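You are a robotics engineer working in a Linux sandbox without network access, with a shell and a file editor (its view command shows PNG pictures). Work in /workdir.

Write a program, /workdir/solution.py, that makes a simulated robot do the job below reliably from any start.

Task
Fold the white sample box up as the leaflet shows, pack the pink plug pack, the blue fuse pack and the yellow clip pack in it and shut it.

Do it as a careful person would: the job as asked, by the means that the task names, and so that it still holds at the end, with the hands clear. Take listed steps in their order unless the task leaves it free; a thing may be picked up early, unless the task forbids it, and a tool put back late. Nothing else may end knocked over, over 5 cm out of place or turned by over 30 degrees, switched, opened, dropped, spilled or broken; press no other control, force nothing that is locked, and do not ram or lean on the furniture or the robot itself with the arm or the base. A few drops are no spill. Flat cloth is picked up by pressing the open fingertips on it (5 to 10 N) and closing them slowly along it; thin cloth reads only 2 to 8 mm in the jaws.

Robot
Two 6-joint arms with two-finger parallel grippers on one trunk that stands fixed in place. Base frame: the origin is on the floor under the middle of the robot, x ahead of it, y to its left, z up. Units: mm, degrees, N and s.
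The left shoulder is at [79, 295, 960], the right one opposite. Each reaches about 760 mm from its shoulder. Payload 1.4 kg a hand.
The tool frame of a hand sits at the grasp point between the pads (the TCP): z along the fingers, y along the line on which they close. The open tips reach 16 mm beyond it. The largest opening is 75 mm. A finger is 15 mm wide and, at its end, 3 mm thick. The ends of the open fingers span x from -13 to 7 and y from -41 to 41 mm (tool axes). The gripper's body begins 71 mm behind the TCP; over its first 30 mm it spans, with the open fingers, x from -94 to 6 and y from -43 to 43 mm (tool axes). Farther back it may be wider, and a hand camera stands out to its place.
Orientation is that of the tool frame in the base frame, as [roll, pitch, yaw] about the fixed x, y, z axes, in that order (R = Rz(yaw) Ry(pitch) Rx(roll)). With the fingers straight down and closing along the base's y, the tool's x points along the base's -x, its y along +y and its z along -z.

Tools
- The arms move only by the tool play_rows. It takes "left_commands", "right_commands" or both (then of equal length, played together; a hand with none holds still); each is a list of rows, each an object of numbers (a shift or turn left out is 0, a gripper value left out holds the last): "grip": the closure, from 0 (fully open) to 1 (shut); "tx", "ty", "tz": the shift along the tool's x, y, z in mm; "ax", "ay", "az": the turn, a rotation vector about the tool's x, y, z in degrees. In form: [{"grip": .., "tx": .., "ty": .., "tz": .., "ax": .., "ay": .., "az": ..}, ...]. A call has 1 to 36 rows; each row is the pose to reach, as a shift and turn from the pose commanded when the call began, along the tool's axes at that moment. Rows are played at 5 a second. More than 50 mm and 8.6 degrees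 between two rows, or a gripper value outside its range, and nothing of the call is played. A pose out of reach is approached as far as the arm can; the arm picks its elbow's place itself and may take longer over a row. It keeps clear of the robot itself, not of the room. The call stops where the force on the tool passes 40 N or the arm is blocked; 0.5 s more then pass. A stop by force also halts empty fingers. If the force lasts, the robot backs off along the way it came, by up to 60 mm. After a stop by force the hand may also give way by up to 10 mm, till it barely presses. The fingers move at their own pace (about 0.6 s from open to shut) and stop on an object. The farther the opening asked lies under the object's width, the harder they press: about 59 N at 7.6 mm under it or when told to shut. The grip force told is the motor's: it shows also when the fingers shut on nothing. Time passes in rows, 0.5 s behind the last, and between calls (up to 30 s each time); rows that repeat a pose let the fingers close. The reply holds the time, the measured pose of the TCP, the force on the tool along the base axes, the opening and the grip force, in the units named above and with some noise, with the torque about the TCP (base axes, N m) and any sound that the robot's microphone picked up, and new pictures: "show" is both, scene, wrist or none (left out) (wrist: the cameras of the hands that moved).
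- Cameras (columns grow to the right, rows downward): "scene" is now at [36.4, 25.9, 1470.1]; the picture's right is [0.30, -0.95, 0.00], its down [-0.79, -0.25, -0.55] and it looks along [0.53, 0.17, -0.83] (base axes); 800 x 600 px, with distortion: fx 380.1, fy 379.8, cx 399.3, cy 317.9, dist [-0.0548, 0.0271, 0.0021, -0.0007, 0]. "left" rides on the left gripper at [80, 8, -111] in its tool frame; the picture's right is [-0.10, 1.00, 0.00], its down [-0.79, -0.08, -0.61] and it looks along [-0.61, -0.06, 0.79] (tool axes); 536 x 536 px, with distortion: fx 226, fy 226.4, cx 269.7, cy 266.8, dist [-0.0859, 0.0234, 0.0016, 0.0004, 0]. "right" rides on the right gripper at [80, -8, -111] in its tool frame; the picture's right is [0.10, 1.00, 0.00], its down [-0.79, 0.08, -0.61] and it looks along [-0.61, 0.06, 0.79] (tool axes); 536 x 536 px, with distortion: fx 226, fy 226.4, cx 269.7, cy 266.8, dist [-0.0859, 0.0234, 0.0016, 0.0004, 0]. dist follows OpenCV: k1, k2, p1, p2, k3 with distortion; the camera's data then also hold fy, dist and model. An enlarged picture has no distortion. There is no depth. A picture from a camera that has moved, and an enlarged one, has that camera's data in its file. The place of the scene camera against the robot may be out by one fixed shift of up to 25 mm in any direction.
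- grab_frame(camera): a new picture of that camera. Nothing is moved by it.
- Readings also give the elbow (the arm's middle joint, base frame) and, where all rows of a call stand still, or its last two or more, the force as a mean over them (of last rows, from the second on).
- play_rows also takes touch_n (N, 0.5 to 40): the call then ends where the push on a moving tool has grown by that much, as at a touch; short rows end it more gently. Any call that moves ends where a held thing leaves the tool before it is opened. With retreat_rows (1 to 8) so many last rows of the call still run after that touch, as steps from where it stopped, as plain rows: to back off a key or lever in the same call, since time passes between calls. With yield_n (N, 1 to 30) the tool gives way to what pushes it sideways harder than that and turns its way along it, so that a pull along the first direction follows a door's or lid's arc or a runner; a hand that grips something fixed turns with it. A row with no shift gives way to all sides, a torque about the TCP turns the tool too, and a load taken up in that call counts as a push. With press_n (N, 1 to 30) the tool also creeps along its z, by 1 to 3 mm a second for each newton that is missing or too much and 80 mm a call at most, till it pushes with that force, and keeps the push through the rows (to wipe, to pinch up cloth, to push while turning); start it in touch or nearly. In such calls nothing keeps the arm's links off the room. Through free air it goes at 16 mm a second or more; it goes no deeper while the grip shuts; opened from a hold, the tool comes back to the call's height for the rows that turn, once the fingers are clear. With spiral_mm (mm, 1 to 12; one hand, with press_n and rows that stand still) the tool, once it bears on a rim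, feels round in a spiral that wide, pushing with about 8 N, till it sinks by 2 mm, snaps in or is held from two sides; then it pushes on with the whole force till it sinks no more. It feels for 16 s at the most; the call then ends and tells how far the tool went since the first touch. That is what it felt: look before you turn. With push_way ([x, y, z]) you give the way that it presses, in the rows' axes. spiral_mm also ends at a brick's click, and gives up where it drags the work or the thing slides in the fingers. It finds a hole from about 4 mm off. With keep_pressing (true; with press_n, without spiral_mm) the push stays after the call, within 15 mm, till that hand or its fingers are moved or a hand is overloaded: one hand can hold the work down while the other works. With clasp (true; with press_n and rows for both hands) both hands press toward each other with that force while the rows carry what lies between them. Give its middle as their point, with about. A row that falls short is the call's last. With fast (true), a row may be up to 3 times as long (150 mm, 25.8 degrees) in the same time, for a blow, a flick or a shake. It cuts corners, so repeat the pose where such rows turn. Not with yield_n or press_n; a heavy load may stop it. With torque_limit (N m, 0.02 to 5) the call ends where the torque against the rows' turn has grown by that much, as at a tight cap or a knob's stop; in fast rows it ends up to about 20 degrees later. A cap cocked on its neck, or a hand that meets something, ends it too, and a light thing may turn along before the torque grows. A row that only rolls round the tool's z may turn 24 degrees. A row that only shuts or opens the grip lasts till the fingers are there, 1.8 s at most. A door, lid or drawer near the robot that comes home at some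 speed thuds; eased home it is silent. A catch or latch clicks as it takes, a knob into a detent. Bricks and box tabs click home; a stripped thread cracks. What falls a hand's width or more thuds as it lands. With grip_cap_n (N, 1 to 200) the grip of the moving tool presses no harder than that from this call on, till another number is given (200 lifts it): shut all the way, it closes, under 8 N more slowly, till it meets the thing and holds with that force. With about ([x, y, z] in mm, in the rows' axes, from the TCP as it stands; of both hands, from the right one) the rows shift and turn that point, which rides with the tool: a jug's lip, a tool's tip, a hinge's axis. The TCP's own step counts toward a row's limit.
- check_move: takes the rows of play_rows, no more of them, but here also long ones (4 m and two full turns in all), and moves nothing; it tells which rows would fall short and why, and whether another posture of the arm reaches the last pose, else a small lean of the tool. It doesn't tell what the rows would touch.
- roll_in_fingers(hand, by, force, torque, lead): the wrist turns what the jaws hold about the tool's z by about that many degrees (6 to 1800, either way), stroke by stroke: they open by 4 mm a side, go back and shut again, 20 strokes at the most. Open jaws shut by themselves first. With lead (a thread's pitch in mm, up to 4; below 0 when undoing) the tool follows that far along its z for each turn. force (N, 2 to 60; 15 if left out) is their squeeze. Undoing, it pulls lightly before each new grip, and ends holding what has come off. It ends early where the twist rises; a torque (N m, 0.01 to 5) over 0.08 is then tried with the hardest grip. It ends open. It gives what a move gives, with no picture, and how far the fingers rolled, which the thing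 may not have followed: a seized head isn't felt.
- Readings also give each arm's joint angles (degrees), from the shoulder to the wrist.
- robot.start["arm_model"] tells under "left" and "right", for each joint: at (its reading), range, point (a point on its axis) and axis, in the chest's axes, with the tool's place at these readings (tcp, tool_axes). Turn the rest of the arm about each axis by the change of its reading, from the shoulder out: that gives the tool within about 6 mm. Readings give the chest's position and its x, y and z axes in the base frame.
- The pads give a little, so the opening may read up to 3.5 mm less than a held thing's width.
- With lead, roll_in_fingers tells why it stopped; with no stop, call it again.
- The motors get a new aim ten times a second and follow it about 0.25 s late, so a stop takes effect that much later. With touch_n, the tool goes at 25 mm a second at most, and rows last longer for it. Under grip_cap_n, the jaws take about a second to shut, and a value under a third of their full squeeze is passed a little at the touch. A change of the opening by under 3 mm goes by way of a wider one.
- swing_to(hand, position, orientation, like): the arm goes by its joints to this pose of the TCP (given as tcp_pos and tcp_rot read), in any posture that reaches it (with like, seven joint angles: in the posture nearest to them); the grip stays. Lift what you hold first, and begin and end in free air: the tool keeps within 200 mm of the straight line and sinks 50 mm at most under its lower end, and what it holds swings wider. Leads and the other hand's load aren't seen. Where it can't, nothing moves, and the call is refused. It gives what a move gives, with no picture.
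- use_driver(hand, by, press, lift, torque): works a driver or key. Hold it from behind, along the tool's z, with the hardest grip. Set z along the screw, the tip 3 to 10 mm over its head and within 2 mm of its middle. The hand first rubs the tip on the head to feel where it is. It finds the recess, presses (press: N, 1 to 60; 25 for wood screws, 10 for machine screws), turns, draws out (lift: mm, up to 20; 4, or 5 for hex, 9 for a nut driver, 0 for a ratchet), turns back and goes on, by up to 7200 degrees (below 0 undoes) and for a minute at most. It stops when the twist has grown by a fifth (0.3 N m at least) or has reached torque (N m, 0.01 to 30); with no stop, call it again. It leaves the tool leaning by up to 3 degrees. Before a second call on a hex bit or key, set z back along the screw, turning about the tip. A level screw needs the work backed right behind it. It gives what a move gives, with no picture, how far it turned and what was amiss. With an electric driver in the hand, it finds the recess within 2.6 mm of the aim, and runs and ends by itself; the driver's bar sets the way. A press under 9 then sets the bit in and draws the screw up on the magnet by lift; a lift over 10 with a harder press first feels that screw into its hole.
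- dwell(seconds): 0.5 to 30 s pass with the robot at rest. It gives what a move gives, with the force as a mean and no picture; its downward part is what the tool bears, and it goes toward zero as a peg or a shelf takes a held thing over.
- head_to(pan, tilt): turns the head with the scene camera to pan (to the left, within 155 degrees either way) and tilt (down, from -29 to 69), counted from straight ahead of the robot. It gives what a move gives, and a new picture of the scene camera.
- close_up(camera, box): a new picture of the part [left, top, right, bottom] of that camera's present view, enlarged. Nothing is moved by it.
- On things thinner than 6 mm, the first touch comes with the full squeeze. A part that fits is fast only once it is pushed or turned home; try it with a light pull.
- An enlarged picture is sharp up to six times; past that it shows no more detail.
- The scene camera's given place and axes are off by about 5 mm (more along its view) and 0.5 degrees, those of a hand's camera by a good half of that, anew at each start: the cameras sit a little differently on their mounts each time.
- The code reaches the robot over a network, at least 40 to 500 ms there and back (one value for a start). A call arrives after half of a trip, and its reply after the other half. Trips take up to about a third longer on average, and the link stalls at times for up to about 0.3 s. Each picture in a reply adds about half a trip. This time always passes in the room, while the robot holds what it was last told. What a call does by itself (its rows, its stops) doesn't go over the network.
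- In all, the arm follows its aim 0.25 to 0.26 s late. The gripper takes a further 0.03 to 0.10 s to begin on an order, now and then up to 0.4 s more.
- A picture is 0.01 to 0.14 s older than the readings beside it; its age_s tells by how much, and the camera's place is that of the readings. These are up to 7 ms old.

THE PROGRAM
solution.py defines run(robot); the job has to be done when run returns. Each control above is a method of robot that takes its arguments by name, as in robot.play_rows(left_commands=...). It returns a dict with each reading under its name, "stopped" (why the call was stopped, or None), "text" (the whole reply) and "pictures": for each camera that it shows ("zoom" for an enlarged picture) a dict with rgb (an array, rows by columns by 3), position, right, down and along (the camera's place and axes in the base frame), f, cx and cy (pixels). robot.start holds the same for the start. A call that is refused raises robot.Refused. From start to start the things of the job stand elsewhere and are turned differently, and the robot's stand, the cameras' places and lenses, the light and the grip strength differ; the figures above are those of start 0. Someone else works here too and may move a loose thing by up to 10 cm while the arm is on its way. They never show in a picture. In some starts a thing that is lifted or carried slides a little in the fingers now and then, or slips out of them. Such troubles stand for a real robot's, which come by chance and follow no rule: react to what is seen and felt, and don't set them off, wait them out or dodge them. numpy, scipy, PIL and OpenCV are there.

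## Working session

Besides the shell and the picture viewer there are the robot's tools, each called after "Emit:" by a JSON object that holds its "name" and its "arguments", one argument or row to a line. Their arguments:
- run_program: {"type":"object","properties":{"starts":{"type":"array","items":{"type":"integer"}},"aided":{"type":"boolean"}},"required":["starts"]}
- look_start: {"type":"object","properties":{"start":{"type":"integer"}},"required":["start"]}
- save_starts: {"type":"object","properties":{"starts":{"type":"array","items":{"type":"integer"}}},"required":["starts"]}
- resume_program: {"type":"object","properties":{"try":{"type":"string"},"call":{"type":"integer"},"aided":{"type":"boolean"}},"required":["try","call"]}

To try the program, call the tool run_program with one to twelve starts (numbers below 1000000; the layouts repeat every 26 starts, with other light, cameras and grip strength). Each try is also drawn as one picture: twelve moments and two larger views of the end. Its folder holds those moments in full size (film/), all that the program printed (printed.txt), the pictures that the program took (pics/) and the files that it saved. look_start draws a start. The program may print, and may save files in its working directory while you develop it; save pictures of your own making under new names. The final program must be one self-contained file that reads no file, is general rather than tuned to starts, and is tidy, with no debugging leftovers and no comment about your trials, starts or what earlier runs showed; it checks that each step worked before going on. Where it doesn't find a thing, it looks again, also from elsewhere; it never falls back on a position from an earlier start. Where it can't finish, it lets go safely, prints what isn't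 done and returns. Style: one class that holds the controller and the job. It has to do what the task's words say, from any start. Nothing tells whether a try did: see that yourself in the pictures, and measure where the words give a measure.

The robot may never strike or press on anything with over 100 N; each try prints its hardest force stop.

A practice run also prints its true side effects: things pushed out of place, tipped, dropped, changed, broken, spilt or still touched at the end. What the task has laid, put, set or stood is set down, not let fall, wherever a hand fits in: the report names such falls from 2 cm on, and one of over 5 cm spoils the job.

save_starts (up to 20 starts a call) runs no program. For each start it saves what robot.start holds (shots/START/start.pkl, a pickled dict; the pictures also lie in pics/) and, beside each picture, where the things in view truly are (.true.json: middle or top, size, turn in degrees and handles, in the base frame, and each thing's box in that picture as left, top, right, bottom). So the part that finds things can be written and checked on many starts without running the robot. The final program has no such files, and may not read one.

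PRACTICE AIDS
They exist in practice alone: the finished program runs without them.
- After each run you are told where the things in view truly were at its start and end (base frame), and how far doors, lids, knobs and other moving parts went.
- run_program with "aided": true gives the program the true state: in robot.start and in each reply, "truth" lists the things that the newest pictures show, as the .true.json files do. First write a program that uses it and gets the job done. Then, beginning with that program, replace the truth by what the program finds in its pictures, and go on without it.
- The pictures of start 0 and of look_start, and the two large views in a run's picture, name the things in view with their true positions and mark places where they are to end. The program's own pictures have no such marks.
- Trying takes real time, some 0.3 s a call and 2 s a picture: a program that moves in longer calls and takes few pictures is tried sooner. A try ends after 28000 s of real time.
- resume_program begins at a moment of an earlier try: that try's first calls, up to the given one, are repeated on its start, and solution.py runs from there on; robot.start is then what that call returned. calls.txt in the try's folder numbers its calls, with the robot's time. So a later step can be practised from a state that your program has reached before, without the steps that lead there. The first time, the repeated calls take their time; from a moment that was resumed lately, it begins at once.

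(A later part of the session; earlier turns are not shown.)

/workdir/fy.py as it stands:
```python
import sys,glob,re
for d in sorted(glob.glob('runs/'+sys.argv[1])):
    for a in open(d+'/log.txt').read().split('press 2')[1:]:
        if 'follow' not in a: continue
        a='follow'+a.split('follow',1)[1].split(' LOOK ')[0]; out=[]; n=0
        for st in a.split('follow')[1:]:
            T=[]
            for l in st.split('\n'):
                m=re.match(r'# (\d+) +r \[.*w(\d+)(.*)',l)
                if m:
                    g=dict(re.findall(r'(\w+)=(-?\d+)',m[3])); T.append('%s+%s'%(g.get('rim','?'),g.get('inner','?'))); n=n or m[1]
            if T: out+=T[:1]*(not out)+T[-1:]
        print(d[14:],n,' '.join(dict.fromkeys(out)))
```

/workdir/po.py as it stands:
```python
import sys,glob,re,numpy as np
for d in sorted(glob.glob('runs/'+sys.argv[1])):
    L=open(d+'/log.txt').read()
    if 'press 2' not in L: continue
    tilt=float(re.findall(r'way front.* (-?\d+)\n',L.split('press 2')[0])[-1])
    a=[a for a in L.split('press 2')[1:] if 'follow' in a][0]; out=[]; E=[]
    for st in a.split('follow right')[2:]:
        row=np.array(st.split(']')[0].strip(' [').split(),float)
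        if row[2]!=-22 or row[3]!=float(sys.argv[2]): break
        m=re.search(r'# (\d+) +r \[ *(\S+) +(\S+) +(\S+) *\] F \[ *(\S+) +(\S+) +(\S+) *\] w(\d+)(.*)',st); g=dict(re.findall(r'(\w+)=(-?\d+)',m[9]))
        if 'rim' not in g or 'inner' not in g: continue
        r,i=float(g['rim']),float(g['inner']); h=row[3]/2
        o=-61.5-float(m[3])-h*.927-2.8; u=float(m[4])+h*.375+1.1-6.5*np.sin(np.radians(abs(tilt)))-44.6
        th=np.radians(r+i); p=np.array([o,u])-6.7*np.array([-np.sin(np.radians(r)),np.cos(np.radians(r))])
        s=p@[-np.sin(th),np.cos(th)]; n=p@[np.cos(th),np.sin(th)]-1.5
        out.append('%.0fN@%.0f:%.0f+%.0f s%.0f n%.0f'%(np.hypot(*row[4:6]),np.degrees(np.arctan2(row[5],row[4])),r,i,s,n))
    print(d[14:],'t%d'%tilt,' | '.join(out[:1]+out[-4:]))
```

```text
truly, at the start (base frame, mm): white sample box middle [410.0, 37.0, 751.0], turned -18.0 degrees; pink plug pack middle [364.0, -270.0, 759.0], turned -65.0 degrees; white sample box inside top [410.0, 39.0, 753.0], turned -18.0 degrees; blue fuse pack middle [294.0, -146.0, 759.0], turned 89.0 degrees; yellow clip pack middle [444.0, -239.0, 759.0], turned -104.0 degrees; blue trial plug middle [355.0, -365.0, 794.0], turned -90.0 degrees; white sample box left side middle [321.0, 66.0, 751.0], turned to -0.0 degrees (shut 90.0, open 0.0); white sample box left front ear middle [295.0, -16.0, 751.0], turned to -0.0 degrees (shut 90.0, open 0.0); white sample box left back ear middle [346.0, 144.0, 751.0], turned to 0.0 degrees (shut 90.0, open 0.0); white sample box front wall middle [385.0, -42.0, 751.0], turned to -0.0 degrees (shut 90.0, open 0.0); red trial plug middle [355.0, -430.0, 794.0], turned -90.0 degrees; white sample box wall top middle [377.0, -66.0, 751.0], turned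 to -0.0 degrees (shut 90.0, open 0.0); white sample box inner wall middle [370.0, -89.0, 751.0], turned to 0.0 degrees (shut 90.0, open 0.0); white sample box back wall middle [435.0, 117.0, 751.0], turned to -0.0 degrees (shut 90.0, open 0.0); white twin adaptor middle [457.0, -400.0, 786.0], turned -90.0 degrees; white sample box left lid wing middle [381.0, 219.0, 751.0], turned to 0.0 degrees (shut 90.0, open 0.0)
truly, at the end (base frame, mm): white sample box middle [382.0, 38.0, 751.0], turned -9.0 degrees; white sample box inside top [383.0, 40.0, 753.0], turned -9.0 degrees; red trial plug middle [355.0, -430.0, 794.0], turned -90.0 degrees; blue trial plug middle [355.0, -365.0, 794.0], turned -90.0 degrees; orange pilot light middle [340.0, -590.0, 789.0], turned -90.0 degrees; white twin adaptor middle [457.0, -400.0, 786.0], turned -90.0 degrees; pin fit test work board middle [410.0, -590.0, 765.0], turned -90.0 degrees; pin fit tester middle [458.0, -590.0, 780.0], turned -90.0 degrees; white sample box left back ear middle [344.0, 103.0, 773.0], turned to 89.3 degrees (shut 90.0, open 0.0); white sample box back wall middle [392.0, 100.0, 773.0], turned to 87.1 degrees (shut 90.0, open 0.0); white sample box left lid wing middle [319.0, 52.0, 779.0], turned to 97.8 degrees (shut 90.0, open 0.0); white sample box lid middle [383.0, 45.0, 794.0], turned to 92.9 degrees (shut 90.0, open 0.0); white sample box left side middle [311.0, 49.0, 773.0], turned to 89.1 degrees (shut 90.0, open 0.0)
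truly, parts that move: white sample box left side turns from 90 (shut) to 0 (open) degrees: -0 at the start, -0 to 134.4 on the way, 89.1 at the end; white sample box left front ear turns from 90 (shut) to 0 (open) degrees: -0 at the start, -0.4 to 141.9 on the way, 89.5 at the end; white sample box left back ear turns from 90 (shut) to 0 (open) degrees: 0 at the start, -0.4 to 157.7 on the way, 89.3 at the end; white sample box front wall turns from 90 (shut) to 0 (open) degrees: -0 at the start, -0 to 90.7 on the way, 89.3 at the end; white sample box wall top turns from 90 (shut) to 0 (open) degrees: -0 at the start, -0 to 97.9 on the way, 88 at the end; white sample box inner wall turns from 90 (shut) to 0 (open) degrees: 0 at the start, 0 to 110.8 on the way, 91.1 at the end; white sample box back wall turns from 90 (shut) to 0 (open) degrees: -0 at the start, -0.3 to 90.7 on the way, 87.1 at the end; white sample box left lid wing turns from 90 (shut) to 0 (open) degrees: 0 at the start, 0 to 165.6 on the way, 97.8 at the end
The box is folded, packed and shut.

start 113: the program ran to its end; ended at 1661 s after 962 calls; force stops 1, the hardest at 40 N; side effects: none; picture: runs/078_start113/film.png
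truly, at the start (base frame, mm): white sample box middle [549.0, 150.0, 751.0], turned 26.0 degrees; pink plug pack middle [502.0, -50.0, 759.0], turned -83.0 degrees; white sample box inside top [548.0, 151.0, 753.0], turned 26.0 degrees; blue fuse pack middle [547.0, -133.0, 759.0], turned -83.0 degrees; yellow clip pack middle [610.0, -67.0, 759.0], turned -86.0 degrees; white sample box left back ear middle [429.0, 184.0, 751.0], turned to 0.0 degrees (shut 90.0, open 0.0); white sample box left lid wing middle [403.0, 261.0, 751.0], turned to 0.0 degrees (shut 90.0, open 0.0); white sample box left side middle [465.0, 109.0, 751.0], turned to -0.0 degrees (shut 90.0, open 0.0); white sample box lid middle [478.0, 295.0, 751.0], turned to -0.0 degrees (shut 90.0, open 0.0); white sample box back wall middle [513.0, 225.0, 751.0], turned to -0.0 degrees (shut 90.0, open 0.0); white sample box lid flap middle [446.0, 361.0, 751.0], turned to 0.0 degrees (shut 90.0, open 0.0); white sample box left front ear middle [502.0, 33.0, 751.0], turned to -0.0 degrees (shut 90.0, open 0.0); orange pilot light middle [490.0, -440.0, 789.0], turned -90.0 degrees; white sample box right lid wing middle [552.0, 333.0, 751.0], turned to 0.0 degrees (shut 90.0, open 0.0); white sample box right back ear middle [596.0, 265.0, 751.0], turned to 0.0 degrees (shut 90.0, open 0.0); white sample box front wall middle [585.0, 75.0, 751.0], turned to -0.0 degrees (shut 90.0, open 0.0)
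truly, at the end (base frame, mm): white sample box middle [500.0, 94.0, 751.0], turned 14.0 degrees; white sample box inside top [499.0, 96.0, 753.0], turned 14.0 degrees; orange pilot light middle [490.0, -440.0, 789.0], turned -90.0 degrees; white sample box left back ear middle [440.0, 140.0, 773.0], turned to 89.6 degrees (shut 90.0, open 0.0); white sample box back wall middle [485.0, 155.0, 773.0], turned to 87.3 degrees (shut 90.0, open 0.0); red trial plug middle [505.0, -280.0, 794.0], turned -90.0 degrees; white sample box left lid wing middle [434.0, 84.0, 775.0], turned to 93.7 degrees (shut 90.0, open 0.0); blue trial plug middle [505.0, -215.0, 794.0], turned -90.0 degrees; white sample box lid middle [498.0, 101.0, 791.0], turned to 96.0 degrees (shut 90.0, open 0.0); white sample box left side middle [430.0, 77.0, 773.0], turned to 89.8 degrees (shut 90.0, open 0.0); pin fit test work board middle [560.0, -440.0, 765.0], turned -90.0 degrees; pin fit tester middle [608.0, -440.0, 780.0], turned -90.0 degrees; white sample box right side middle [569.0, 111.0, 773.0], turned to 89.8 degrees (shut 90.0, open 0.0)
truly, parts that move: white sample box left back ear turns from 90 (shut) to 0 (open) degrees: 0 at the start, 0 to 156.4 on the way, 89.6 at the end; white sample box left lid wing turns from 90 (shut) to 0 (open) degrees: 0 at the start, 0 to 161.4 on the way, 93.7 at the end; white sample box left side turns from 90 (shut) to 0 (open) degrees: -0 at the start, -0 to 131.4 on the way, 89.8 at the end; white sample box lid turns from 90 (shut) to 0 (open) degrees: -0 at the start, -0.2 to 96 on the way, 96 at the end; white sample box back wall turns from 90 (shut) to 0 (open) degrees: -0 at the start, -0.3 to 90.7 on the way, 87.3 at the end;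 white sample box lid flap turns from 90 (shut) to 0 (open) degrees: 0 at the start, 0 to 114.5 on the way, 83.5 at the end; white sample box left front ear turns from 90 (shut) to 0 (open) degrees: -0 at the start, -0 to 151.1 on the way, 89.5 at the end; white sample box right lid wing turns from 90 (shut) to 0 (open) degrees: 0 at the start, 0 to 158 on the way, 91 at the end
Broke an attempt off: the left hand was stopped
Broke an attempt off: the right hand was stopped
The box is folded, packed and shut.

start 114: the program ran to its end; ended at 1537 s after 777 calls; force stops 0; side effects: none; picture: runs/078_start114/film.png
truly, at the start (base frame, mm): white sample box middle [374.0, 131.0, 751.0], turned -8.0 degrees; pink plug pack middle [344.0, -105.0, 759.0], turned 23.0 degrees; white sample box inside top [374.0, 133.0, 753.0], turned -8.0 degrees; blue fuse pack middle [415.0, -102.0, 759.0], turned -88.0 degrees; yellow clip pack middle [480.0, -74.0, 759.0], turned -93.0 degrees; blue trial plug middle [355.0, -215.0, 794.0], turned -90.0 degrees; white sample box left side middle [282.0, 143.0, 751.0], turned to -0.0 degrees (shut 90.0, open 0.0); red trial plug middle [355.0, -280.0, 794.0], turned -90.0 degrees; white sample box left front ear middle [271.0, 59.0, 751.0], turned to -0.0 degrees (shut 90.0, open 0.0); white sample box left back ear middle [293.0, 225.0, 751.0], turned to 0.0 degrees (shut 90.0, open 0.0); white sample box inner wall middle [357.0, 0.0, 751.0], turned to 0.0 degrees (shut 90.0, open 0.0); white sample box front wall middle [363.0, 49.0, 751.0], turned to -0.0 degrees (shut 90.0, open 0.0); white sample box back wall middle [385.0, 214.0, 751.0], turned to -0.0 degrees (shut 90.0, open 0.0);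 white twin adaptor middle [457.0, -250.0, 786.0], turned -90.0 degrees; white sample box wall top middle [360.0, 24.0, 751.0], turned to -0.0 degrees (shut 90.0, open 0.0); white sample box right side middle [467.0, 119.0, 751.0], turned to -0.0 degrees (shut 90.0, open 0.0)
truly, at the end (base frame, mm): white sample box middle [360.0, 136.0, 751.0], turned -6.0 degrees; white sample box inside top [360.0, 138.0, 753.0], turned -6.0 degrees; orange pilot light middle [340.0, -440.0, 789.0], turned -90.0 degrees; red trial plug middle [355.0, -280.0, 794.0], turned -90.0 degrees; pin fit test work board middle [410.0, -440.0, 765.0], turned -90.0 degrees; white sample box left back ear middle [318.0, 199.0, 773.0], turned to 89.6 degrees (shut 90.0, open 0.0); white sample box back wall middle [366.0, 199.0, 773.0], turned to 87.3 degrees (shut 90.0, open 0.0); blue trial plug middle [355.0, -215.0, 794.0], turned -90.0 degrees; pin fit tester middle [458.0, -440.0, 780.0], turned -90.0 degrees; white sample box lid middle [360.0, 143.0, 791.0], turned to 96.0 degrees (shut 90.0, open 0.0); white sample box left lid wing middle [295.0, 148.0, 775.0], turned to 95.6 degrees (shut 90.0, open 0.0); white sample box left side middle [288.0, 144.0, 773.0], turned to 89.8 degrees (shut 90.0, open 0.0); white twin adaptor middle [457.0, -250.0, 786.0], turned -90.0 degrees; white sample box right side middle [431.0, 129.0, 773.0], turned to 89.8 degrees (shut 90.0, open 0.0); white sample box wall top middle [354.0, 78.0, 795.0], turned to 81.9 degrees (shut 90.0, open 0.0); white sample box left front ear middle [309.0, 83.0, 773.0], turned to 89.5 degrees (shut 90.0, open 0.0)
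truly, parts that move: white sample box left side turns from 90 (shut) to 0 (open) degrees: -0 at the start, -0 to 133.5 on the way, 89.8 at the end; white sample box left front ear turns from 90 (shut) to 0 (open) degrees: -0 at the start, -0 to 141.7 on the way, 89.5 at the end; white sample box left back ear turns from 90 (shut) to 0 (open) degrees: 0 at the start, -0.1 to 156.6 on the way, 89.6 at the end; white sample box inner wall turns from 90 (shut) to 0 (open) degrees: 0 at the start, 0 to 110.1 on the way, 97.1 at the end; white sample box front wall turns from 90 (shut) to 0 (open) degrees: -0 at the start, -0 to 90.7 on the way, 89.4 at the end; white sample box back wall turns from 90 (shut) to 0 (open) degrees: -0 at the start, -0.3 to 90.7 on the way, 87.3 at the end; white sample box wall top turns from 90 (shut) to 0 (open) degrees: -0 at the start, -0 to 97.9 on the way, 81.9 at the end; white sample box right side turns from 90 (shut) to 0 (open) degrees: -0 at the start, -0 to 134.5 on the way, 89.8 at the end
Broke an attempt off: the right hand was stopped
The box is folded, packed and shut.

start 115: the program ran to its end; ended at 1670 s after 861 calls; force stops 1, the hardest at 40 N; side effects: none; picture: runs/078_start115/film.png
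truly, at the start (base frame, mm): white sample box middle [404.0, 164.0, 751.0], turned 11.0 degrees; pink plug pack middle [315.0, -57.0, 759.0], turned -41.0 degrees; white sample box inside top [404.0, 166.0, 753.0], turned 11.0 degrees; blue fuse pack middle [354.0, -150.0, 759.0], turned 176.0 degrees; yellow clip pack middle [400.0, -82.0, 759.0], turned -77.0 degrees; blue trial plug middle [355.0, -215.0, 794.0], turned -90.0 degrees; white sample box left side middle [312.0, 146.0, 751.0], turned to -0.0 degrees (shut 90.0, open 0.0); red trial plug middle [355.0, -280.0, 794.0], turned -90.0 degrees; white sample box left back ear middle [297.0, 227.0, 751.0], turned to 0.0 degrees (shut 90.0, open 0.0); white sample box left front ear middle [329.0, 62.0, 751.0], turned to -0.0 degrees (shut 90.0, open 0.0); white sample box inner wall middle [430.0, 34.0, 751.0], turned to 0.0 degrees (shut 90.0, open 0.0); white twin adaptor middle [457.0, -250.0, 786.0], turned -90.0 degrees; white sample box wall top middle [425.0, 58.0, 751.0], turned to -0.0 degrees (shut 90.0, open 0.0); white sample box back wall middle [388.0, 246.0, 751.0], turned to -0.0 degrees (shut 90.0, open 0.0); white sample box left lid wing middle [291.0, 309.0, 751.0], turned to 0.0 degrees (shut 90.0, open 0.0); white sample box front wall middle [420.0, 82.0, 751.0], turned to -0.0 degrees (shut 90.0, open 0.0)
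truly, at the end (base frame, mm): white sample box middle [387.0, 159.0, 751.0], turned 17.0 degrees; white sample box inside top [387.0, 161.0, 753.0], turned 17.0 degrees; orange pilot light middle [340.0, -440.0, 789.0], turned -90.0 degrees; red trial plug middle [355.0, -280.0, 794.0], turned -90.0 degrees; white sample box back wall middle [369.0, 219.0, 773.0], turned to 87.2 degrees (shut 90.0, open 0.0); pin fit test work board middle [410.0, -440.0, 765.0], turned -90.0 degrees; white sample box left back ear middle [325.0, 201.0, 773.0], turned to 89.3 degrees (shut 90.0, open 0.0); pin fit tester middle [458.0, -440.0, 780.0], turned -90.0 degrees; blue trial plug middle [355.0, -215.0, 794.0], turned -90.0 degrees; white sample box lid middle [385.0, 166.0, 793.0], turned to 94.1 degrees (shut 90.0, open 0.0); white sample box left lid wing middle [324.0, 144.0, 777.0], turned to 96.3 degrees (shut 90.0, open 0.0); white sample box right side middle [456.0, 181.0, 773.0], turned to 89.4 degrees (shut 90.0, open 0.0); white sample box left side middle [319.0, 138.0, 773.0], turned to 89.4 degrees (shut 90.0, open 0.0); white twin adaptor middle [457.0, -250.0, 786.0], turned -90.0 degrees; white sample box wall top middle [405.0, 103.0, 795.0], turned to 84.3 degrees (shut 90.0, open 0.0); white sample box lid flap middle [403.0, 111.0, 775.0], turned to 85.4 degrees (shut 90.0, open 0.0)
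truly, parts that move: white sample box left side turns from 90 (shut) to 0 (open) degrees: -0 at the start, -0 to 132.9 on the way, 89.4 at the end; white sample box left back ear turns from 90 (shut) to 0 (open) degrees: 0 at the start, 0 to 152.2 on the way, 89.3 at the end; white sample box left front ear turns from 90 (shut) to 0 (open) degrees: -0 at the start, -0 to 147.6 on the way, 89.5 at the end; white sample box inner wall turns from 90 (shut) to 0 (open) degrees: 0 at the start, 0 to 110.7 on the way, 94.7 at the end; white sample box wall top turns from 90 (shut) to 0 (open) degrees: -0 at the start, -0 to 98.3 on the way, 84.3 at the end; white sample box back wall turns from 90 (shut) to 0 (open) degrees: -0 at the start, -0.5 to 90.6 on the way, 87.2 at the end; white sample box left lid wing turns from 90 (shut) to 0 (open) degrees: 0 at the start, 0 to 163.5 on the way, 96.3 at the end; white sample box front wall turns from 90 (shut) to 0 (open) degrees: -0 at the start, -0.1 to 90.7 on the way, 89.3 at the end
Broke an attempt off: the left hand was stopped
Broke an attempt off: the arms were stopped
Broke an attempt off: the blue fuse pack is not where it was
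The box is folded, packed and shut.
```

```bash
cd /workdir; python3 po.py '078_*' 24; python3 fy.py '078_*'; ./tf 078_start83 200 330 | cut -c1-200
```

```text
104 t8 4N@22:8+21 s12 n-2 | 10N@46:21+33 s13 n-3 | 12N@52:38+33 s13 n-3 | 12N@70:68+33 s13 n-2 | 12N@79:72+36 s12 n-4
105 t28 4N@22:24+8 s12 n-3 | 8N@62:66+13 s13 n-2 | 8N@75:70+14 s12 n-2 | 10N@77:80+16 s12 n-1 | 12N@79:99+17 s14 n-2
106 t12 6N@12:7+19 s15 n-5 | 10N@54:48+29 s16 n-2 | 10N@75:70+30 s14 n-0 | 10N@77:73+31 s13 n-0 | 12N@79:97+31 s14 n2
107 t28 4N@22:11+13 s11 n-5 | 10N@71:55+19 s11 n-5 | 10N@77:70+19 s11 n-4 | 12N@79:81+21 s12 n-3 | 13N@80:98+21 s13 n-2
108 t32 4N@23:10+16 s11 n-4 | 10N@54:39+24 s10 n-5 | 10N@72:67+24 s10 n-4 | 10N@77:70+24 s10 n-4 | 12N@79:87+24 s10 n-3
110 t12 4N@19:11+20 s11 n-1 | 10N@59:43+28 s11 n-3 | 10N@71:66+28 s10 n-3 | 10N@77:70+31 s10 n-3 | 12N@79:73+32 s10 n-4
111 t8 4N@20:9+19 s11 n-3 | 10N@62:42+29 s12 n-4 | 11N@72:66+29 s11 n-2 | 12N@79:70+29 s11 n-3 | 13N@80:88+31 s12 n-2
112 t8 4N@19:9+20 s12 n-2 | 10N@50:31+30 s13 n-2 | 11N@57:52+30 s13 n-1 | 11N@75:70+30 s11 n-1 | 12N@79:85+32 s11 n-1
113 t20 4N@21:16+5 s11 n-5 | 8N@56:30+10 s9 n-8 | 10N@64:68+10 s12 n-6 | 10N@77:77+10 s11 n-5 | 12N@79:98+10 s13 n-3
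114 t8 4N@23:7+20 s11 n-3 | 10N@45:24+31 s13 n-4 | 12N@56:41+31 s12 n-3 | 12N@71:69+31 s12 n-2 | 12N@79:96+30 s12 n-0
115 t28 4N@23:12+18 s12 n-3 | 9N@49:35+27 s13 n-3 | 8N@63:46+27 s11 n-3 | 10N@72:70+28 s11 n-2 | 10N@77:88+23 s20 n3
83 t32 4N@0:6+30 s25 n-3 | 12N@79:15+68 s22 n-6 | 13N@80:15+68 s22 n-5 | 14N@81:15+69 s21 n-5 | 16N@82:15+69 s21 n-5
104 310 3+16 6+19 8+21 12+25 15+29 16+31 21+33 38+33 68+33 72+36 72+35 96+56 70+108 81+99 81+98 88+91
105 326 14+5 16+5 24+8 29+9 34+11 43+12 66+13 70+14 80+16 99+17 98+15 96+60 70+108 73+108 76+103
106 368 1+14 2+15 7+19 11+25 13+26 19+29 48+29 70+30 73+31 97+31 98+28 97+33
106 442 57+17 73+30 85+79 70+108
106 503 54+59 68+74 77+89 76+103 84+97 83+96 90+89
107 268 6+10 11+13 12+14 16+16 22+20 38+20 55+19 70+19 81+21 98+21 96+60 70+105 71+109 70+108
107 376 53+60 69+76 73+94
107 436 53+60 69+79 77+90 72+100
107 505 53+60 69+78 73+92
107 565 52+60 69+78 72+98 70+108 70+109
107 654 53+60 68+78 74+92 70+104 75+105 76+103
108 266 5+13 6+13 10+16 11+17 13+18 16+21 18+23 39+24 67+24 70+24 87+24 98+28 96+58 70+108 74+106 77+102
110 283 4+16 7+16 11+20 14+23 16+26 19+28 34+28 43+28 66+28 70+31 73+32 74+30 97+57 72+91 70+104 75+104
111 278 4+16 5+16 9+19 12+22 15+25 18+28 31+29 42+29 66+29 70+29 88+31 90+22 96+55 78+101 86+94 85+94 90+89
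112 273 4+16 5+16 9+20 14+26 16+28 23+30 31+30 52+30 70+30 85+32 89+28 97+56 70+105 84+96 83+96 91+88
113 320 10+4 12+4 16+5 18+6 22+7 24+8 30+10 68+10 77+10 98+10 98+12 97+60 79+100 84+97 83+96
114 300 2+16 4+17 7+20 10+23 12+26 14+29 24+31 41+31 69+31 96+30 97+27 97+59 70+108 82+98 82+97 82+96
115 295 6+15 7+15 12+18 14+20 17+23 20+26 35+27 46+27 70+28 88+23
115 337 46+15 71+27 94+64 70+108 71+109
115 424 54+60 66+76 77+102 78+101 82+98 82+97 86+93
83 271 1+23 3+24 6+30 8+38 11+45 14+52 15+67 15+68 15+69 15+72 19+127 41+120 60+119 33+74
83 371 33+74 44+100 48+116 46+114 61+119
83 459 33+74 40+104 48+115 46+114 60+120
83 543 33+74 45+99 49+116 46+116 60+120
83 637 33+74 44+99 48+116 45+114 61+119 34+75
83 733 34+75 40+104 48+116 46+115 60+119 33+74
83 821 33+74 46+99 46+117
83 885 34+76 46+99 49+115 47+113 61+119 33+74
205 LOOK t567/659/70 0.75 0.75 c0.56 [-1.9 1 0.6] r4 | pinch rim 30 ('left', array([0 , -104.6]), (1, 15)) inset 24
216 LOOK t598/694/75 0.85 0.72 c0.45 [-1.6 3.4 0.7] r10 | == r [101 0 -45 0 0 2]
223 r [4.9 -165.5 11.1][-1 -1 1] w0 f-0 r1 i22 E86 84 S79 79 | 225 r [2.6 -166.3 2.4][-1 -1 5] w0 f-0 r1 i22 E86 84 S79 79 
 == r [64 61.7 -35 0 0 0 ] | 227 r [3.5 -161.7 6 ][0 -0 -1] w0 f-0 r1 i22 E86 84 S79 79 
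229 r [6.2 -162.3 7.7][-1 0 -1] w0 f-0 r1 i22 E86 84 S79 79 | 231 r [6.8 -162.5 7.7][-0 -0 0] w0 f-0 r1 i22 E86 84 S79 79 
233 r [7 -161.5 7.7][-1 -0 2] w0 f-0 r1 i22 E86 84 S79 79 | 235 r [4.1 -143.6 7 ][-1 -2 -0] w0 f-0 r1 i23 E86 84 S79 79 
237 r [9.8 -126.4 30.6][-3 -2 -1] w0 f8 r8 i38 E86 84 S79 79 | 239 r [9.8 -120.5 41.1][2 -2 -3] w0 f18 r8 i38 E86 84 S79 79 
241 r [9.1 -112.8 52.4][1 -2 -2] w0 f29 r8 i38 E86 84 S79 79 | 243 r [8.7 -97 65 ][1 -3 -1] w0 f45 r8 i37 E86 84 S79 79 
245 r [2.9 -76.4 71.6][-3 -4 1] w0 f64 r8 i37 E86 84 S79 79 | 247 r [1.4 -54.2 68.1][-1 -3 1] w0 f87 r6 i33 E89 89 S79 79 
249 r [1.8 -54.2 68.2][-1 -1 1] w0 f88 r6 i31 E89 89 S79 79 | 251 r [2.6 -56.7 68.5][-1 -1 1] w0 f88 r5 i30 E89 89 S79 79 
253 r [5.8 -86.5 64.6][-2 -2 -0] w0 f65 r2 i25 E86 84 S79 79 | 255 r [5.5 -127.3 63.8][1 1 -1] w0 f49 r2 i23 E86 84 S79 79 
263 LOOK t662/787/82 0.77 0.7 c0.37 [-1.6 3.4 0.7] f49 r13 | press 2
265 l [1.1 27.8 63.8][-0 0 1] w73 f49 r1 i23 E86 84 S79 79 | 268 l [-5.1 24.5 35 ][3 0 17] w53 f48 r1 i23 E88 87 S92 91 
 == r [1.5 56.2 -24 24 2.5 0.5] | 271 r [6.4 -104.6 47.4][-2 -1 -1] w0 f48 r1 i23 E88 88 S92 91 
273 r [6.7 -96.2 51.1][-1 -1 1] w10 f58 r1 i23 E89 88 S92 91 | 275 r [5.9 -85.6 55.7][-3 -3 2] w18 f73 r1 i23 E89 89 S92 91 
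277 r [6 -69.9 58 ][-3 -4 2] w24 f90 r3 i24 E90 90 S92 91 | 279 r [6.8 -70 57.6][1 -2 1] w24 f90 r3 i24 E90 90 S92 91 
281 r [3 -73.6 51.2][0 -1 0] w24 f90 r3 i24 E90 90 S92 91 | 283 r [3 -74.6 50.9][-2 -2 -0] w24 f89 r3 i24 E90 90 S92 91 
 == r [-1 58 -22 24 4 0] | 285 r [6.5 -59 68.8][-0 -3 0] w24 f90 r6 i30 E90 90 S92 91 
 == r [-5.6 55.9 -22 24 3.2 2.5] | 287 r [5.9 -55.9 64.4][-1 -1 3] w24 f90 r8 i38 E90 90 S92 91 
 == r [-7.5 54.4 -22 24 3.7 4.1] | 289 r [5.5 -52.9 60.6][1 -2 4] w24 f91 r11 i45 E90 90 S92 91 
 == r [-9.1 52.6 -22 24 3.8 5.9] | 291 r [5.2 -50.8 56.8][1 -2 7] w24 f91 r14 i52 E90 90 S92 91 
 == r [-10.3 50.7 -22 24 3.6 7.7] | 293 r [5.3 -49.9 51.2][2 1 6] w24 f91 r15 i67 E90 90 S92 91 
 == r [-11.5 48.2 -22 24 2.4 9.7] | 295 r [4.3 -51.2 48.3][-1 -2 11] w24 f91 r15 i68 E90 90 S92 91 
 == r [-11.8 46.8 -22 24 2.2 11.3] | 297 r [4.2 -51.3 47.5][-2 -3 16] w24 f91 r15 i68 E90 90 S92 91 
 == r [-11.9 46.4 -22 24 2.2 12.8] | 299 r [4.5 -51.6 47.8][0 -1 15] w24 f91 r15 i68 E90 90 S92 91 
 == r [-11.9 46.6 -22 24 2.2 14.3] | 301 r [5 -52.6 47.7][-0 -0 14] w24 f91 r15 i69 E90 90 S92 91 
 == r [-11.9 46.7 -22 24 2.3 15.8] | 303 r [5.1 -52.7 47.7][-2 -1 14] w24 f91 r15 i69 E90 90 S92 91 
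 == r [-16.6 47.2 -20 24 2.3 9 ] | 305 r [5.2 -49.7 49.1][-1 -2 11] w24 f91 r15 i72 E90 90 S92 91 
 == r [-24.7 6 0 28.2 1 4 ] | 312 r [6.4 -47.4 53.9][0 -3 1] w24 f91 r14 i69 E90 90 S85 87 
314 r [5.2 -49.1 50.1][-0 -3 13] w24 f91 r12 i70 E90 90 S85 87 | 316 r [5.3 -51.9 48.4][-1 -2 15] w22 f91 r11 i71 E91 91 S85 87 
318 r [1.9 -53.6 26.5][1 1 7] w23 f90 r20 i120 E90 90 S85 85 | 320 r [-1.8 -49.6 5 ][-1 0 4] w28 f90 r19 i127 E90 90 S86 86 
322 r [-0.6 -49.9 5.5][-3 1 6] w28 f90 r19 i127 E90 90 S86 86 | 324 r [-0.4 -50.1 5.6][-4 -1 4] w29 f90 r19 i127 E90 90 S86 86 
326 r [-0.1 -50.4 5.4][-5 -0 4] w29 f90 r19 i127 E90 90 S86 86 | 328 r [-0.1 -50.5 5.6][-4 0 3] w29 f90 r19 i127 E90 90 S86 86 
 == r [-13 22 0 18 0 0] | 330 r [-0 -50.9 6.7][0 0 0] w23 f90 r28 i127 E90 90 S87 87 
```

```bash
cd /workdir && cat src/70_lid.py; cat tl; grep -n 'LOOK.* c[0-9-]\|MISREAD\|ASTRAY\| way \|slide' runs/078_start107/log.txt | tail -50 | cut -c1-170
```

```text
    # ---------------------------------------------------------------- the lid

    def lid_rise(self):
        """By how many degrees the lid stands open."""
        return 180 - self.angle["back"] - self.angle["lid"]

    def clamp_front(self, front):
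        self.begin(front, CLAMP, self.approach, grip_cap_n=40)
        if not 4 < self.reading["right_gripper_width"] < 15:
            raise Astray("the box's front wall was missed")

    def raise_back(self):
        """Tip the box, get under its lid and raise the back wall by it; the wall sinks back about halfway.

        If the wall has caught under an ear, the lid has bent instead, and the wall itself is lifted.
        """
        front, back = self.straddle_way("lid", AT_FRONT), self.straddle_way("lid", AT_BACK)
        under, lift = (UNDER_BACK, LIFT_BACK) if self.angle["lid"] > 30 else (UNDER_LID, LIFT_LID)
        self.clamp_front(front)
        self.follow(front, TIP_BOX)
        self.angle["back"] += 14
        self.begin(back, under, self.travel)
        self.follow(front, HOLD_BOX)
        self.angle["back"] = 46
        self.follow(back, lift)
        self.follow(front, CLAMP[::-1])

    def turn_lid(self, front, back):
        """Turn the back wall and the lid over the box, till the flap is a little above the front wall."""
        if self.lid_rise() > 70:
            self.clamp_front(front)
            self.follow(front, HOLD_BOX)
            self.begin(back, TURN_LID[:-2], self.travel)
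            self.follow(front, STOP_FRONT)
        else:
            self.begin(front, [TAKE_FLAP[0], STOP_FRONT[-1]], self.approach, grip_cap_n=40)
            self.begin(back, TURN_LID[-5:-2], self.travel)
        self.angle.update(back=55, lid=35)
        if self.follow(back, TURN_LID[-2:]) > 8:
            raise Astray("a wing of the lid has caught on a side")

    def close_lid(self):
        """Turn the lid over, tuck its flap behind the front wall and press it flush; the sprung flap keeps it shut."""
        front, back = self.straddle_way("lid", AT_FRONT), self.straddle_way("lid", AT_BACK)
        if self.lid_rise() < 16:
            self.begin(front, PRESS_LID[-1:] + PRESS_LID[2:], self.approach)
        else:
            self.turn_lid(front, back)
            self.follow(front, TAKE_FLAP)
            self.follow(back, STOP_BACK)
            self.holder = "left"
            self.follow(front, [(out - 2 * min(self.setbacks, 2), *rest) for out, *rest in FOLD_FLAP] + PRESS_LID)
            self.follow(back, STOP_BACK[-3:0:-1])
            self.holder = None
        self.angle.update(back=87, lid=93, flap=87)

    def shut_box(self):
        self.repeat(self.raise_back, ["lid", "back"], lambda: self.angle["back"] > 30, 5, "the box's back wall would not rise")
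        self.repeat(self.close_lid, ["lid", "back"], lambda: self.lid_rise() < 3 and self.clear > 0.15, 6,
                    "the lid would not stay shut")
#!/bin/bash
# lid trace: tl RUN nlines
awk '/way lid/{f=1} f' runs/$1/log.txt | grep '^#\|stopp\|block\|click\|thud' | grep -v 'way lid\|glance' | sed 's/^# //; s/\[ */[/g; s/  */ /g; s/\. / /g; s/\.\]/]/g; s/NW=[0-9]* //; s/FW=[0-9]* //; s/back=/b/; s/lid=/l/; s/flap=/f/; s/play_rows.*\[.\(stopped\|heard\)/\1/; s/follow \(.\).*\[/== \1 [/' | cut -c1-70 | sed -n "${3:-1},$2p" | paste - - | expand -t 72 | sed 's/   */  | /'
598:# 415   ASTRAY Astray something was in the right hand's way
612:# 425 LOOK t993/1283/126 0.61 0.66 0.44 c0.24 [-26.9   6.3   3.4] front=56 rim=62 
613:#   way front ('right', 'front', 1) 28
701:# 483   ASTRAY Astray the arms were stopped
716:# 494 LOOK t1152/1516/154 0.55 0.62 0.48 c0.23 [-28.8   4.    2.7] front=54 rim=63 
717:#   way front ('right', 'front', 1) 28
795:# 546   ASTRAY Astray something was in the right hand's way
810:# 557 LOOK t1304/1704/179 0.55 0.6 0.44 c0.40 [-32.2   5.3   2.2] front=56 rim=56 
811:#   way front ('right', 'front', 1) 24
942:# 643 LOOK t1472/1925/198 0.61 0.67 0.43 c0.24 [-32.4   8.    2.8] front=57 rim=62 
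943:#   way front ('right', 'front', 1) 24
1076:# 731 LOOK t1655/2149/211 0.83 0.59 c0.41 [-36.1   6.4   3.2] front=91 rim=52 
1077:#   way front ('right', 'front', 1) 24
1165:# 787 LOOK t1746/2267/222 0.87 0.59 c0.46 [-35.8   6.4   3.2] front=90 rim=52 
1166:#   slide [ 12. -15.   0.]
1192:# 805 LOOK t1801/2321/235 0.78 0.62 c0.52 [-26.8  -9.4   2.8] NW=32/33 
1209:# 816 LOOK t1836/2355/241 0.8 0.63 c0.56 [-26.8  -9.4   2.8] NW=93/94 
1224:# 825 LOOK t1863/2380/247 0.81 0.63 c0.60 [-27.   -9.7   2.9] FW=9/8 
1239:# 834 LOOK t1890/2408/253 0.83 0.64 c0.56 [-36.8 -18.2   9.2] FW=32/33 
1256:# 845 LOOK t1924/2445/261 0.83 0.63 c0.57 [-37.3 -18.3   9.4] FW=97/97 
1271:# 854 LOOK t1958/2475/267 0.83 0.6 c0.64 [-37.5 -18.6   9.3] flap=29/30 
1288:# 865 LOOK t1991/2511/274 0.83 0.61 c0.49 [-37.5 -18.6   9.3] flap=52/52 
1397:#   way lid ('right', 'front', 1) 24
1398:#   way lid ('left', 'back', -1) -8
1499:# 978 LOOK t2199/2743/298 0.7 0.53 c0.43 [-37.5 -22.1   8.8] back=43/43 lid=0/0 
1500:#   way lid ('right', 'front', 1) 24
1501:#   way lid ('left', 'back', -1) -8
1703:# 1107 LOOK t2353/2958/312 0.62 0.57 0.17 c0.12 [-36.7 -26.9   9.2] back=52/50 lid=41/44 flap=87/56 
1704:#   way lid ('right', 'front', 1) 24
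1705:#   way lid ('left', 'back', -1) -8
1913:# 1240 LOOK t2529/3200/329 0.57 0.54 0.35 c0.20 [-36.1 -23.4  11.3] back=51/51 lid=52/52 flap=87/31 
1914:#   way lid ('right', 'front', 1) 28
1915:#   way lid ('left', 'back', -1) -8
1999:# 1293   ASTRAY Astray a wing of the lid has caught on a side
2009:# 1299 LOOK t2631/3323/344 0.45 0.45 0.16 c0.13 [-34.1 -24.3   8.1] back=52/51 lid=51/52 flap=87/31 NBE=96/89 
2010:#   way lid ('right', 'front', 1) 28
2011:#   way lid ('left', 'back', -1) -8
2109:# 1363   ASTRAY Astray something was in the left hand's way
2119:# 1369 LOOK t2741/3454/360 0.55 0.55 0.12 c0.09 [-35.  -26.7   6. ] back=52/51 lid=51/52 flap=87/31 NBE=102/89 
2120:#   way lid ('right', 'front', 1) 24
2121:#   way lid ('left', 'back', -1) -8
2215:# 1430   ASTRAY Astray a wing of the lid has caught on a side
2225:# 1436 LOOK t2849/3588/376 0.56 0.44 0.06 c0.21 [-32.  -28.7   1.6] back=54/51 lid=85/53 flap=87/28 NBE=104/89 
2226:#   MISREAD lid
2227:#   way lid ('right', 'front', 1) 24
2228:#   way lid ('left', 'back', -1) -8
2271:# 1463   ASTRAY Astray a wing of the lid has caught on a side
2281:# 1469 LOOK t2918/3679/392 0.51 0.52 0.12 c-0.01 [-30.5 -29.5  -0.7] back=90/51 lid=87/53 flap=87/28 NBE=102/89 
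2282:#   MISREAD lid
2283:#   MISREAD back
```

```bash
cd /workdir && ./tl 078_start107 230 38
```

```text
988 r [5.3 -59.6 27.1] F [0 0 0] w9 b43 l0  | == r [-3.3 27 0 0 0 12 ]
990 r [5.3 -59.1 27.4] F [0 0 0] w9 b43 l0  | 992 r [5.2 -59.3 27.3] F [-5 0 -1] w9 b43 l0 
994 r [4.2 -58.4 28.7] F [-2 -0 -2] w9 b43 l0  | 996 r [5.3 -57.7 28.8] F [-2 -0 -1] w9 b43 l0 
998 r [3 -57.3 24.1] F [4 -1 13] w9 b43 l0  | == l [-28 124 -42 0 2 1]
1001 l [3.6 174.1 57.7] F [-0 1 0] w0 l0 f52  | 1003 l [7.4 149.9 94.1] F [-1 0 0] w0 l0 f52 
1005 l [6.8 114.5 117.3] F [-1 -1 -2] w0 l2 f52  | 1007 l [5.5 65.1 129.8] F [-1 1 -0] w0 l5 f52 
1009 l [5.3 34.1 124.2] F [-0 2 1] w0 l18 f52  | == r [-11.2 51.3 -48 22 1.5 0 ]
1011 r [5.1 -56 27.4] F [-5 -2 -0] w9 l18 f52  | 1013 r [6 -51.9 30.9] F [-1 -1 -0] w24 l17 f52 
1015 r [3.4 -50.1 36.3] F [0 -1 -1] w28 l17 f52  | 1017 r [4.3 -48.5 46.2] F [3 -2 1] w38 l16 f52 
1019 r [5.2 -52.7 50.6] F [-1 -1 1] w36 l17 f52  | 1021 r [5.4 -55.3 45.4] F [-4 0 1] w22 l19 f52 
 == l [-70 92 -28 0 1 2]  | 1023 l [5.5 9.6 110 ] F [-0 2 1] w0 l39 f52 
1025 l [5.4 -6.6 90 ] F [-2 4 0] w0 b91 l57 f52  | == r [-36 112.9 -33 34 1.3 2.2]
1027 r [7 -91 59.1] F [2 0 -0] w22 b91 l57 f52  | 1029 r [8 -102.2 104.6] F [2 -0 -1] w22 b91 l57 f52 
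1031 r [5.4 -53.9 123.8] F [0 0 0] w34 b91 l57 f52  | 1033 r [6.9 -45.3 116.1] F [-3 -0 -0] w34 b91 l57 f52 
1035 r [4.3 -40.4 99.3] F [-2 -0 1] w34 b90 l59 f65  | == l [12 0 -8 0 0 15]
1037 l [6.2 -0.9 113.4] F [2 -3 1] w0 b90 l59 f65  | 1039 l [5.5 91.1 100.8] F [0 -2 0] w0 b90 l59 f65 
1041 l [5.9 93.6 8.8] F [-1 1 1] w0 b90 l60 f65  | 1043 l [5.9 72.3 5.2] F [1 -1 -1] w0 b90 l60 f65 
1045 l [5 75.2 0.2] F [1 -1 8] w0 b90 l60 f65  | 1047 l [3.9 76.6 -1.8] F [2 0 20] w0 b90 l60 f65 
 == r [-40.5 75 0 34 0 0 ]  | 1049 r [3.4 -35.9 90.6] F [-4 -2 0] w34 b87 l65 f74 
1051 r [3.7 -36 94.6] F [-3 -0 1] w34 b87 l63 f72  | 1053 r [3.8 -36 98.4] F [-2 -0 1] w34 b87 l62 f70 
1055 r [4 -36.5 100.3] F [-2 0 0] w34 b87 l61 f69  | 1057 r [4 -36.2 91.1] F [-1 -1 2] w31 b87 l64 f78 
1059 r [3.8 -37.2 85.8] F [0 -2 2] w27 b87 l67 f81  | 1061 r [4.2 -37 81.1] F [-3 -2 1] w27 b87 l69 f83 
1063 r [4.4 -37 81.6] F [-2 -3 -0] w27 b87 l69 f83  | 1065 r [4.6 -36.8 81.6] F [-3 -2 1] w27 b87 l69 f84 
1067 r [6 -33.2 77.4] F [-4 -3 2] w27 b87 l71 f98  | 1069 r [5.9 -33.6 74 ] F [-2 -3 1] w27 b87 l72 f98 
1071 r [6 -33.6 74.3] F [-3 -2 1] w27 b87 l72 f98  | 1073 r [6.4 -34.5 75 ] F [-1 -2 1] w27 b87 l72 f96 
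1075 r [6.4 -36.9 70.1] F [0 -3 1] w27 b87 l74 f94  | 1077 r [7.6 -39.2 66.7] F [-3 -1 2] w27 b87 l76 f93 
1079 r [9.8 -46.1 66.9] F [-3 2 2] w31 b85 l78 f88  | 1081 r [12.1 -48 69.7] F [3 0 2] w34 b85 l78 f88 
1083 r [11.6 -45.5 69.1] F [2 -1 6] w34 b85 l78 f88  | 1085 r [13.2 -43.2 67.8] F [-2 1 5] w34 b85 l78 f88 
1087 r [13 -41.7 67.8] F [3 -1 6] w34 b85 l78 f88  | 1089 r [12.6 -32.4 67.2] F [-2 -1 12] w34 b85 l78 f88 
1091 r [11.8 -32.7 67.3] F [-3 -1 19] w34 b85 l78 f88  | 1093 r [13.1 -33.3 72.5] F [-5 -1 1] w34 b85 l78 f88 
1095 r [9 -36.9 82.1] F [-2 -1 0] w34 b86 l73 f57  | == l [30 100 -12 0 0 0]
1097 l [5.2 73.2 4.6] F [-0 2 -1] w0 b86 l73 f56  | 1099 l [5.5 91.5 8.1] F [2 -1 -1] w0 b86 l73 f56 
1101 l [5.4 91.8 101.8] F [-4 2 -0] w0 b86 l73 f56  | 1107 LOOK t2353/2958/312 0.62 0.57 0.17 c0.12 [-36.7 -26.9 9.2] b52/50
1112 LOOK t2379/2971/315 0.51 0.51 [-37.3 -26.9 9.3]  | == r [-3.3 27 0 0 0 0 ]
1115 r [5.9 -57.9 54.2] F [-1 0 0] w27 b50 l44  | 1117 r [6.6 -58 30.4] F [2 0 0] w27 b50 l44 
1119 r [6.8 -59.3 27.8] F [-0 -0 1] w9 b50 l44  | == r [-3.3 27 0 0 0 12 ]
1121 r [6.8 -59.3 27.8] F [-0 -0 0] w9 b50 l44  | 1123 r [6.8 -58.7 28.1] F [0 1 0] w9 b50 l44 
1125 r [3.4 -57.9 23.8] F [-5 -1 13] w9 b50 l44  | == l [-28 124 -42 0 2 1]
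1128 l [4 174.7 58.2] F [-1 1 0] w0 b50 l44  | 1130 l [7.3 148.2 94.2] F [2 -0 -1] w0 b50 l44 f56 
1132 l [6.6 113.1 120.4] F [-1 1 -0] w0 b50 l44 f56  | 1134 l [6.1 66 129.1] F [-1 1 0] w0 b56 l45 f56 
1136 l [5.3 33.8 122.8] F [-0 1 0] w0 b66 l54 f56  | == r [-11.2 51.3 -48 22 1.5 0 ]
1138 r [6.5 -51.4 30.5] F [0 -0 -2] w9 b67 l56 f56  | 1140 r [8.4 -45.2 33.5] F [0 -0 -0] w24 b67 l55 f56 
1142 r [6.9 -44.6 41.9] F [-0 0 -0] w28 b67 l55 f54  | 1144 r [3.3 -40.9 49.2] F [-0 -1 -1] w38 b67 l56 f54 
1146 r [1.9 -48.3 49.3] F [-2 1 0] w36 b67 l56 f54  | 1148 r [2.4 -52.5 44.5] F [-1 1 0] w22 b68 l56 f54 
 == l [-70 92 -28 0 1 2]  | 1150 l [5 8.1 109.6] F [-0 3 -0] w0 b78 l59 f54 
1152 l [5.3 -8.3 91.3] F [-0 1 1] w0 b83 l68 f54  | == r [-36 112.9 -33 34 1.3 2.2]
1154 r [5.5 -91.5 58 ] F [-5 1 1] w22 b83 l68 f54  | 1156 r [5.2 -102.8 101.4] F [-2 0 -0] w22 b83 l68 f54 
1158 r [4.6 -54.5 123.9] F [-1 -0 -1] w34 b83 l68 f54  | 1160 r [7.6 -46.8 117 ] F [1 -0 1] w34 b83 l68 f54 
1162 r [-0.7 -37.3 92.8] F [3 -1 0] w34 b83 l69 f60  | == l [12 0 -8 0 0 15]
1164 l [4.5 -0.9 111.6] F [1 0 -1] w0 b83 l69 f60  | 1166 l [4.7 92.8 101 ] F [0 -1 -0] w0 b83 l69 f60 
1168 l [4.8 93.2 7.3] F [-2 2 1] w0 b83 l69 f60  | 1170 l [5.9 79.6 7.5] F [-0 3 1] w0 b86 l65 f65 
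1172 l [6 77.5 6.7] F [-1 3 3] w0 b89 l62 f68  | 1174 l [5.4 76.7 5 ] F [-1 4 3] w0 b91 l60 f70 
1176 l [5.3 76.7 5.2] F [-0 5 4] w0 b91 l60 f70  | 1178 l [4.2 78.5 0.2] F [2 4 10] w0 b90 l60 f70 
1180 l [4.1 80.3 -1.9] F [2 2 22] w0 b90 l60 f70  | == r [-40.5 75 0 34 0 0 ]
1182 r [-0.9 -36.5 88.9] F [2 -2 2] w34 b90 l61 f74  | 1184 r [-0.6 -36.7 89.3] F [-3 -1 -0] w34 b90 l61 f74 
1186 r [2 -35.9 94.3] F [-2 0 0] w34 b89 l60 f73  | 1188 r [5.2 -36 98.5] F [-4 0 0] w34 b87 l60 f71 
1190 r [6.1 -35.1 93.3] F [-1 -2 0] w31 b87 l63 f76  | 1192 r [6.6 -36.6 85.1] F [0 -2 1] w27 b87 l68 f78 
1194 r [6.4 -33.9 76.1] F [0 -3 1] w27 b87 l71 f91  | 1196 r [6.4 -34.1 76.2] F [-0 -2 0] w27 b87 l71 f91 
1198 r [6.5 -34.4 75.4] F [-1 -2 2] w27 b87 l72 f91  | 1200 r [6.6 -36.5 68.6] F [-2 -2 2] w27 b87 l76 f90 
1202 r [6.8 -38.1 67.6] F [-2 -0 1] w27 b87 l76 f90  | 1204 r [9.5 -52.1 59.6] F [-3 2 1] w31 b91 l78 f58 
1206 r [9.6 -54.4 55.2] F [5 -1 -0] w34 b91 l82 f52  | 1208 r [8.5 -51 55.4] F [6 0 0] w34 b89 l83 f51 
1210 r [6.4 -46 55.4] F [4 -0 0] w34 b88 l84 f50  | 1212 r [5.8 -43.7 55.3] F [1 1 -0] w34 b88 l84 f50 
1214 r [5.3 -43.8 54 ] F [-3 -2 2] w34 b88 l86 f38  | 1216 r [4.6 -43.6 49.3] F [-1 -2 8] w34 b88 l90 f8 
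1218 r [6 -44.9 52 ] F [-2 -0 2] w34 b88 l89 f13  | 1220 r [6.1 -41.1 77.1] F [-0 0 -1] w34 b88 l75 f28 
 == l [30 100 -12 0 0 0]  | 1222 l [4.2 77.4 2.9] F [-1 1 0] w0 b88 l75 f29 
1224 l [4.1 76.3 3.9] F [-1 0 -0] w0 b88 l75 f30  | 1226 l [5.8 73.5 7.3] F [-1 2 -0] w0 b88 l75 f31 
1228 l [5.2 73.1 7.4] F [1 -1 1] w0 b88 l75 f31  | 1230 l [6.7 88.5 6.3] F [1 -2 -0] w0 b88 l75 f31 
1232 l [6.7 89.8 8.6] F [2 -1 0] w0 b87 l75 f31  | 1234 l [6.5 91.5 101.4] F [-1 2 -2] w0 b87 l76 f31 
1240 LOOK t2529/3200/329 0.57 0.54 0.35 c0.20 [-36.1 -23.4 11.3] b51/5  | 1245 LOOK t2556/3213/331 0.48 0.46 [-36.4 -23.5 11.4] 
 == r [-3.3 27 0 0 0 0 ]  | 1248 r [5.4 -56.9 54.4] F [2 0 -0] w27 l52 
1250 r [5.1 -57.9 30.7] F [-1 0 1] w27 b51 l52  | 1252 r [6 -58.3 30.4] F [2 0 2] w9 b51 l52 
 == r [-3.3 27 0 0 0 12 ]  | 1254 r [6 -58.3 30.4] F [2 0 1] w9 b51 l52 
1256 r [3.5 -57.8 26.4] F [-0 1 16] w9 b51 l52  | == l [-28 124 -42 0 2 1]
1259 l [5 174.9 57.9] F [-1 2 1] w0 b51 l52  | 1261 l [6.7 148 94.9] F [-0 -0 -0] w0 b51 l52 f31 
1263 l [6.3 113 118.6] F [1 0 -0] w0 b51 l52 f31  | 1265 l [6.6 65.1 130.4] F [-1 2 -0] w0 b52 l52 f31 
1267 l [5.1 33.8 122.7] F [-2 2 0] w0 b60 l60 f31  | == r [-11.2 51.3 -48 22 1.5 0 ]
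1269 r [6.6 -50.2 31.8] F [-4 -1 -1] w9 b62 l62 f31  | 1271 r [8.5 -44.8 34.6] F [-2 -0 -0] w24 b62 l62 f31 
1273 r [5.9 -42.6 43.2] F [-3 -1 -0] w28 b62 l62 f31  | 1275 r [4.5 -40 51 ] F [0 -0 0] w38 b62 l62 f31 
1277 r [1.6 -45.5 49.7] F [-4 1 1] w36 b63 l62 f31  | 1279 r [1.6 -52 44.7] F [-2 0 1] w22 b63 l62 f31 
 == l [-70 92 -28 0 1 2]  | 1281 l [6.1 -0.7 132.9] F [-3 5 7] w0 b65 l62 f31 tilt 12
1283 l [6.4 -1.4 129.4] F [-0 3 5] w0 b68 l62 f31 tilt 10  | 1285 l [5.7 9.4 117.6] F [-1 2 4] w0 b71 l61 f31 
1287 l [6.3 -12 119.9] F [-2 7 14] w0 b74 l60 f31 tilt 7  | 1289 l [6.1 -3.2 80.6] F [1 -1 3] w0 b84 l68 f31 
1291 l [3.3 -0.1 78.6] F [0 -0 0] w0 b83 l69 f31  | 1293 l [3.2 -1 79.2] F [-1 2 0] w0 b83 l69 f31 
1293 ASTRAY Astray a wing of the lid has caught on a side  | 1299 LOOK t2631/3323/344 0.45 0.45 0.16 c0.13 [-34.1 -24.3 8.1] b52/51
1307 LOOK t2660/3338/347 0.47 0.49 [-35.3 -24.7 8.5]  | == r [-3.3 27 0 0 0 0 ]
1312 r [5.3 -57.9 55.3] F [2 -0 1] w27 l52  | 1314 r [5.8 -58.4 29.5] F [-0 -1 1] w27 b51 l52 
1316 r [5.3 -58.6 28.1] F [2 0 1] w9 b50 l52  | == r [-3.3 27 0 0 0 12 ]
1318 r [5.2 -58.7 28.1] F [1 0 1] w9 b50 l52  | 1320 r [5.2 -59 28.1] F [-1 0 -0] w9 b50 l52 
1322 r [4.6 -58.4 28.5] F [-2 -1 0] w9 b50 l52  | 1324 r [4.4 -58.4 29.3] F [-2 -1 -1] w9 b50 l52 
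1326 r [1.3 -58.4 24.3] F [0 -0 14] w9 b50 l52  | == l [-28 124 -42 0 2 1]
1329 l [5.3 175.4 58.6] F [0 -0 -2] w0 b50 l52  | 1331 l [6.5 147.6 94.2] F [-0 0 -1] w0 b50 l52 f31 
1333 l [6.9 113.1 119.6] F [-0 -1 -0] w0 b50 l52 f31  | 1335 l [6 65.4 129.8] F [-1 1 0] w0 b52 l52 f31 
1337 l [4.9 34.1 121.9] F [-1 1 1] w0 b60 l60 f31  | == r [-11.2 51.3 -48 22 1.5 0 ]
1339 r [3.6 -50.8 29.3] F [3 -0 -2] w9 b62 l62 f31  | 1341 r [7.5 -44.4 33.3] F [-0 -1 0] w24 b62 l62 f31 
1343 r [4.3 -43.2 39.6] F [-1 -1 0] w28 b63 l62 f31  | 1345 r [3.4 -39.8 50.5] F [1 -0 0] w38 b63 l62 f31 
1347 r [0.7 -46.5 50 ] F [0 -1 -1] w36 b63 l62 f31  | 1349 r [1.5 -52.2 45.1] F [-0 0 0] w22 b64 l62 f31 
 == l [-70 92 -28 0 1 2]  | 
```

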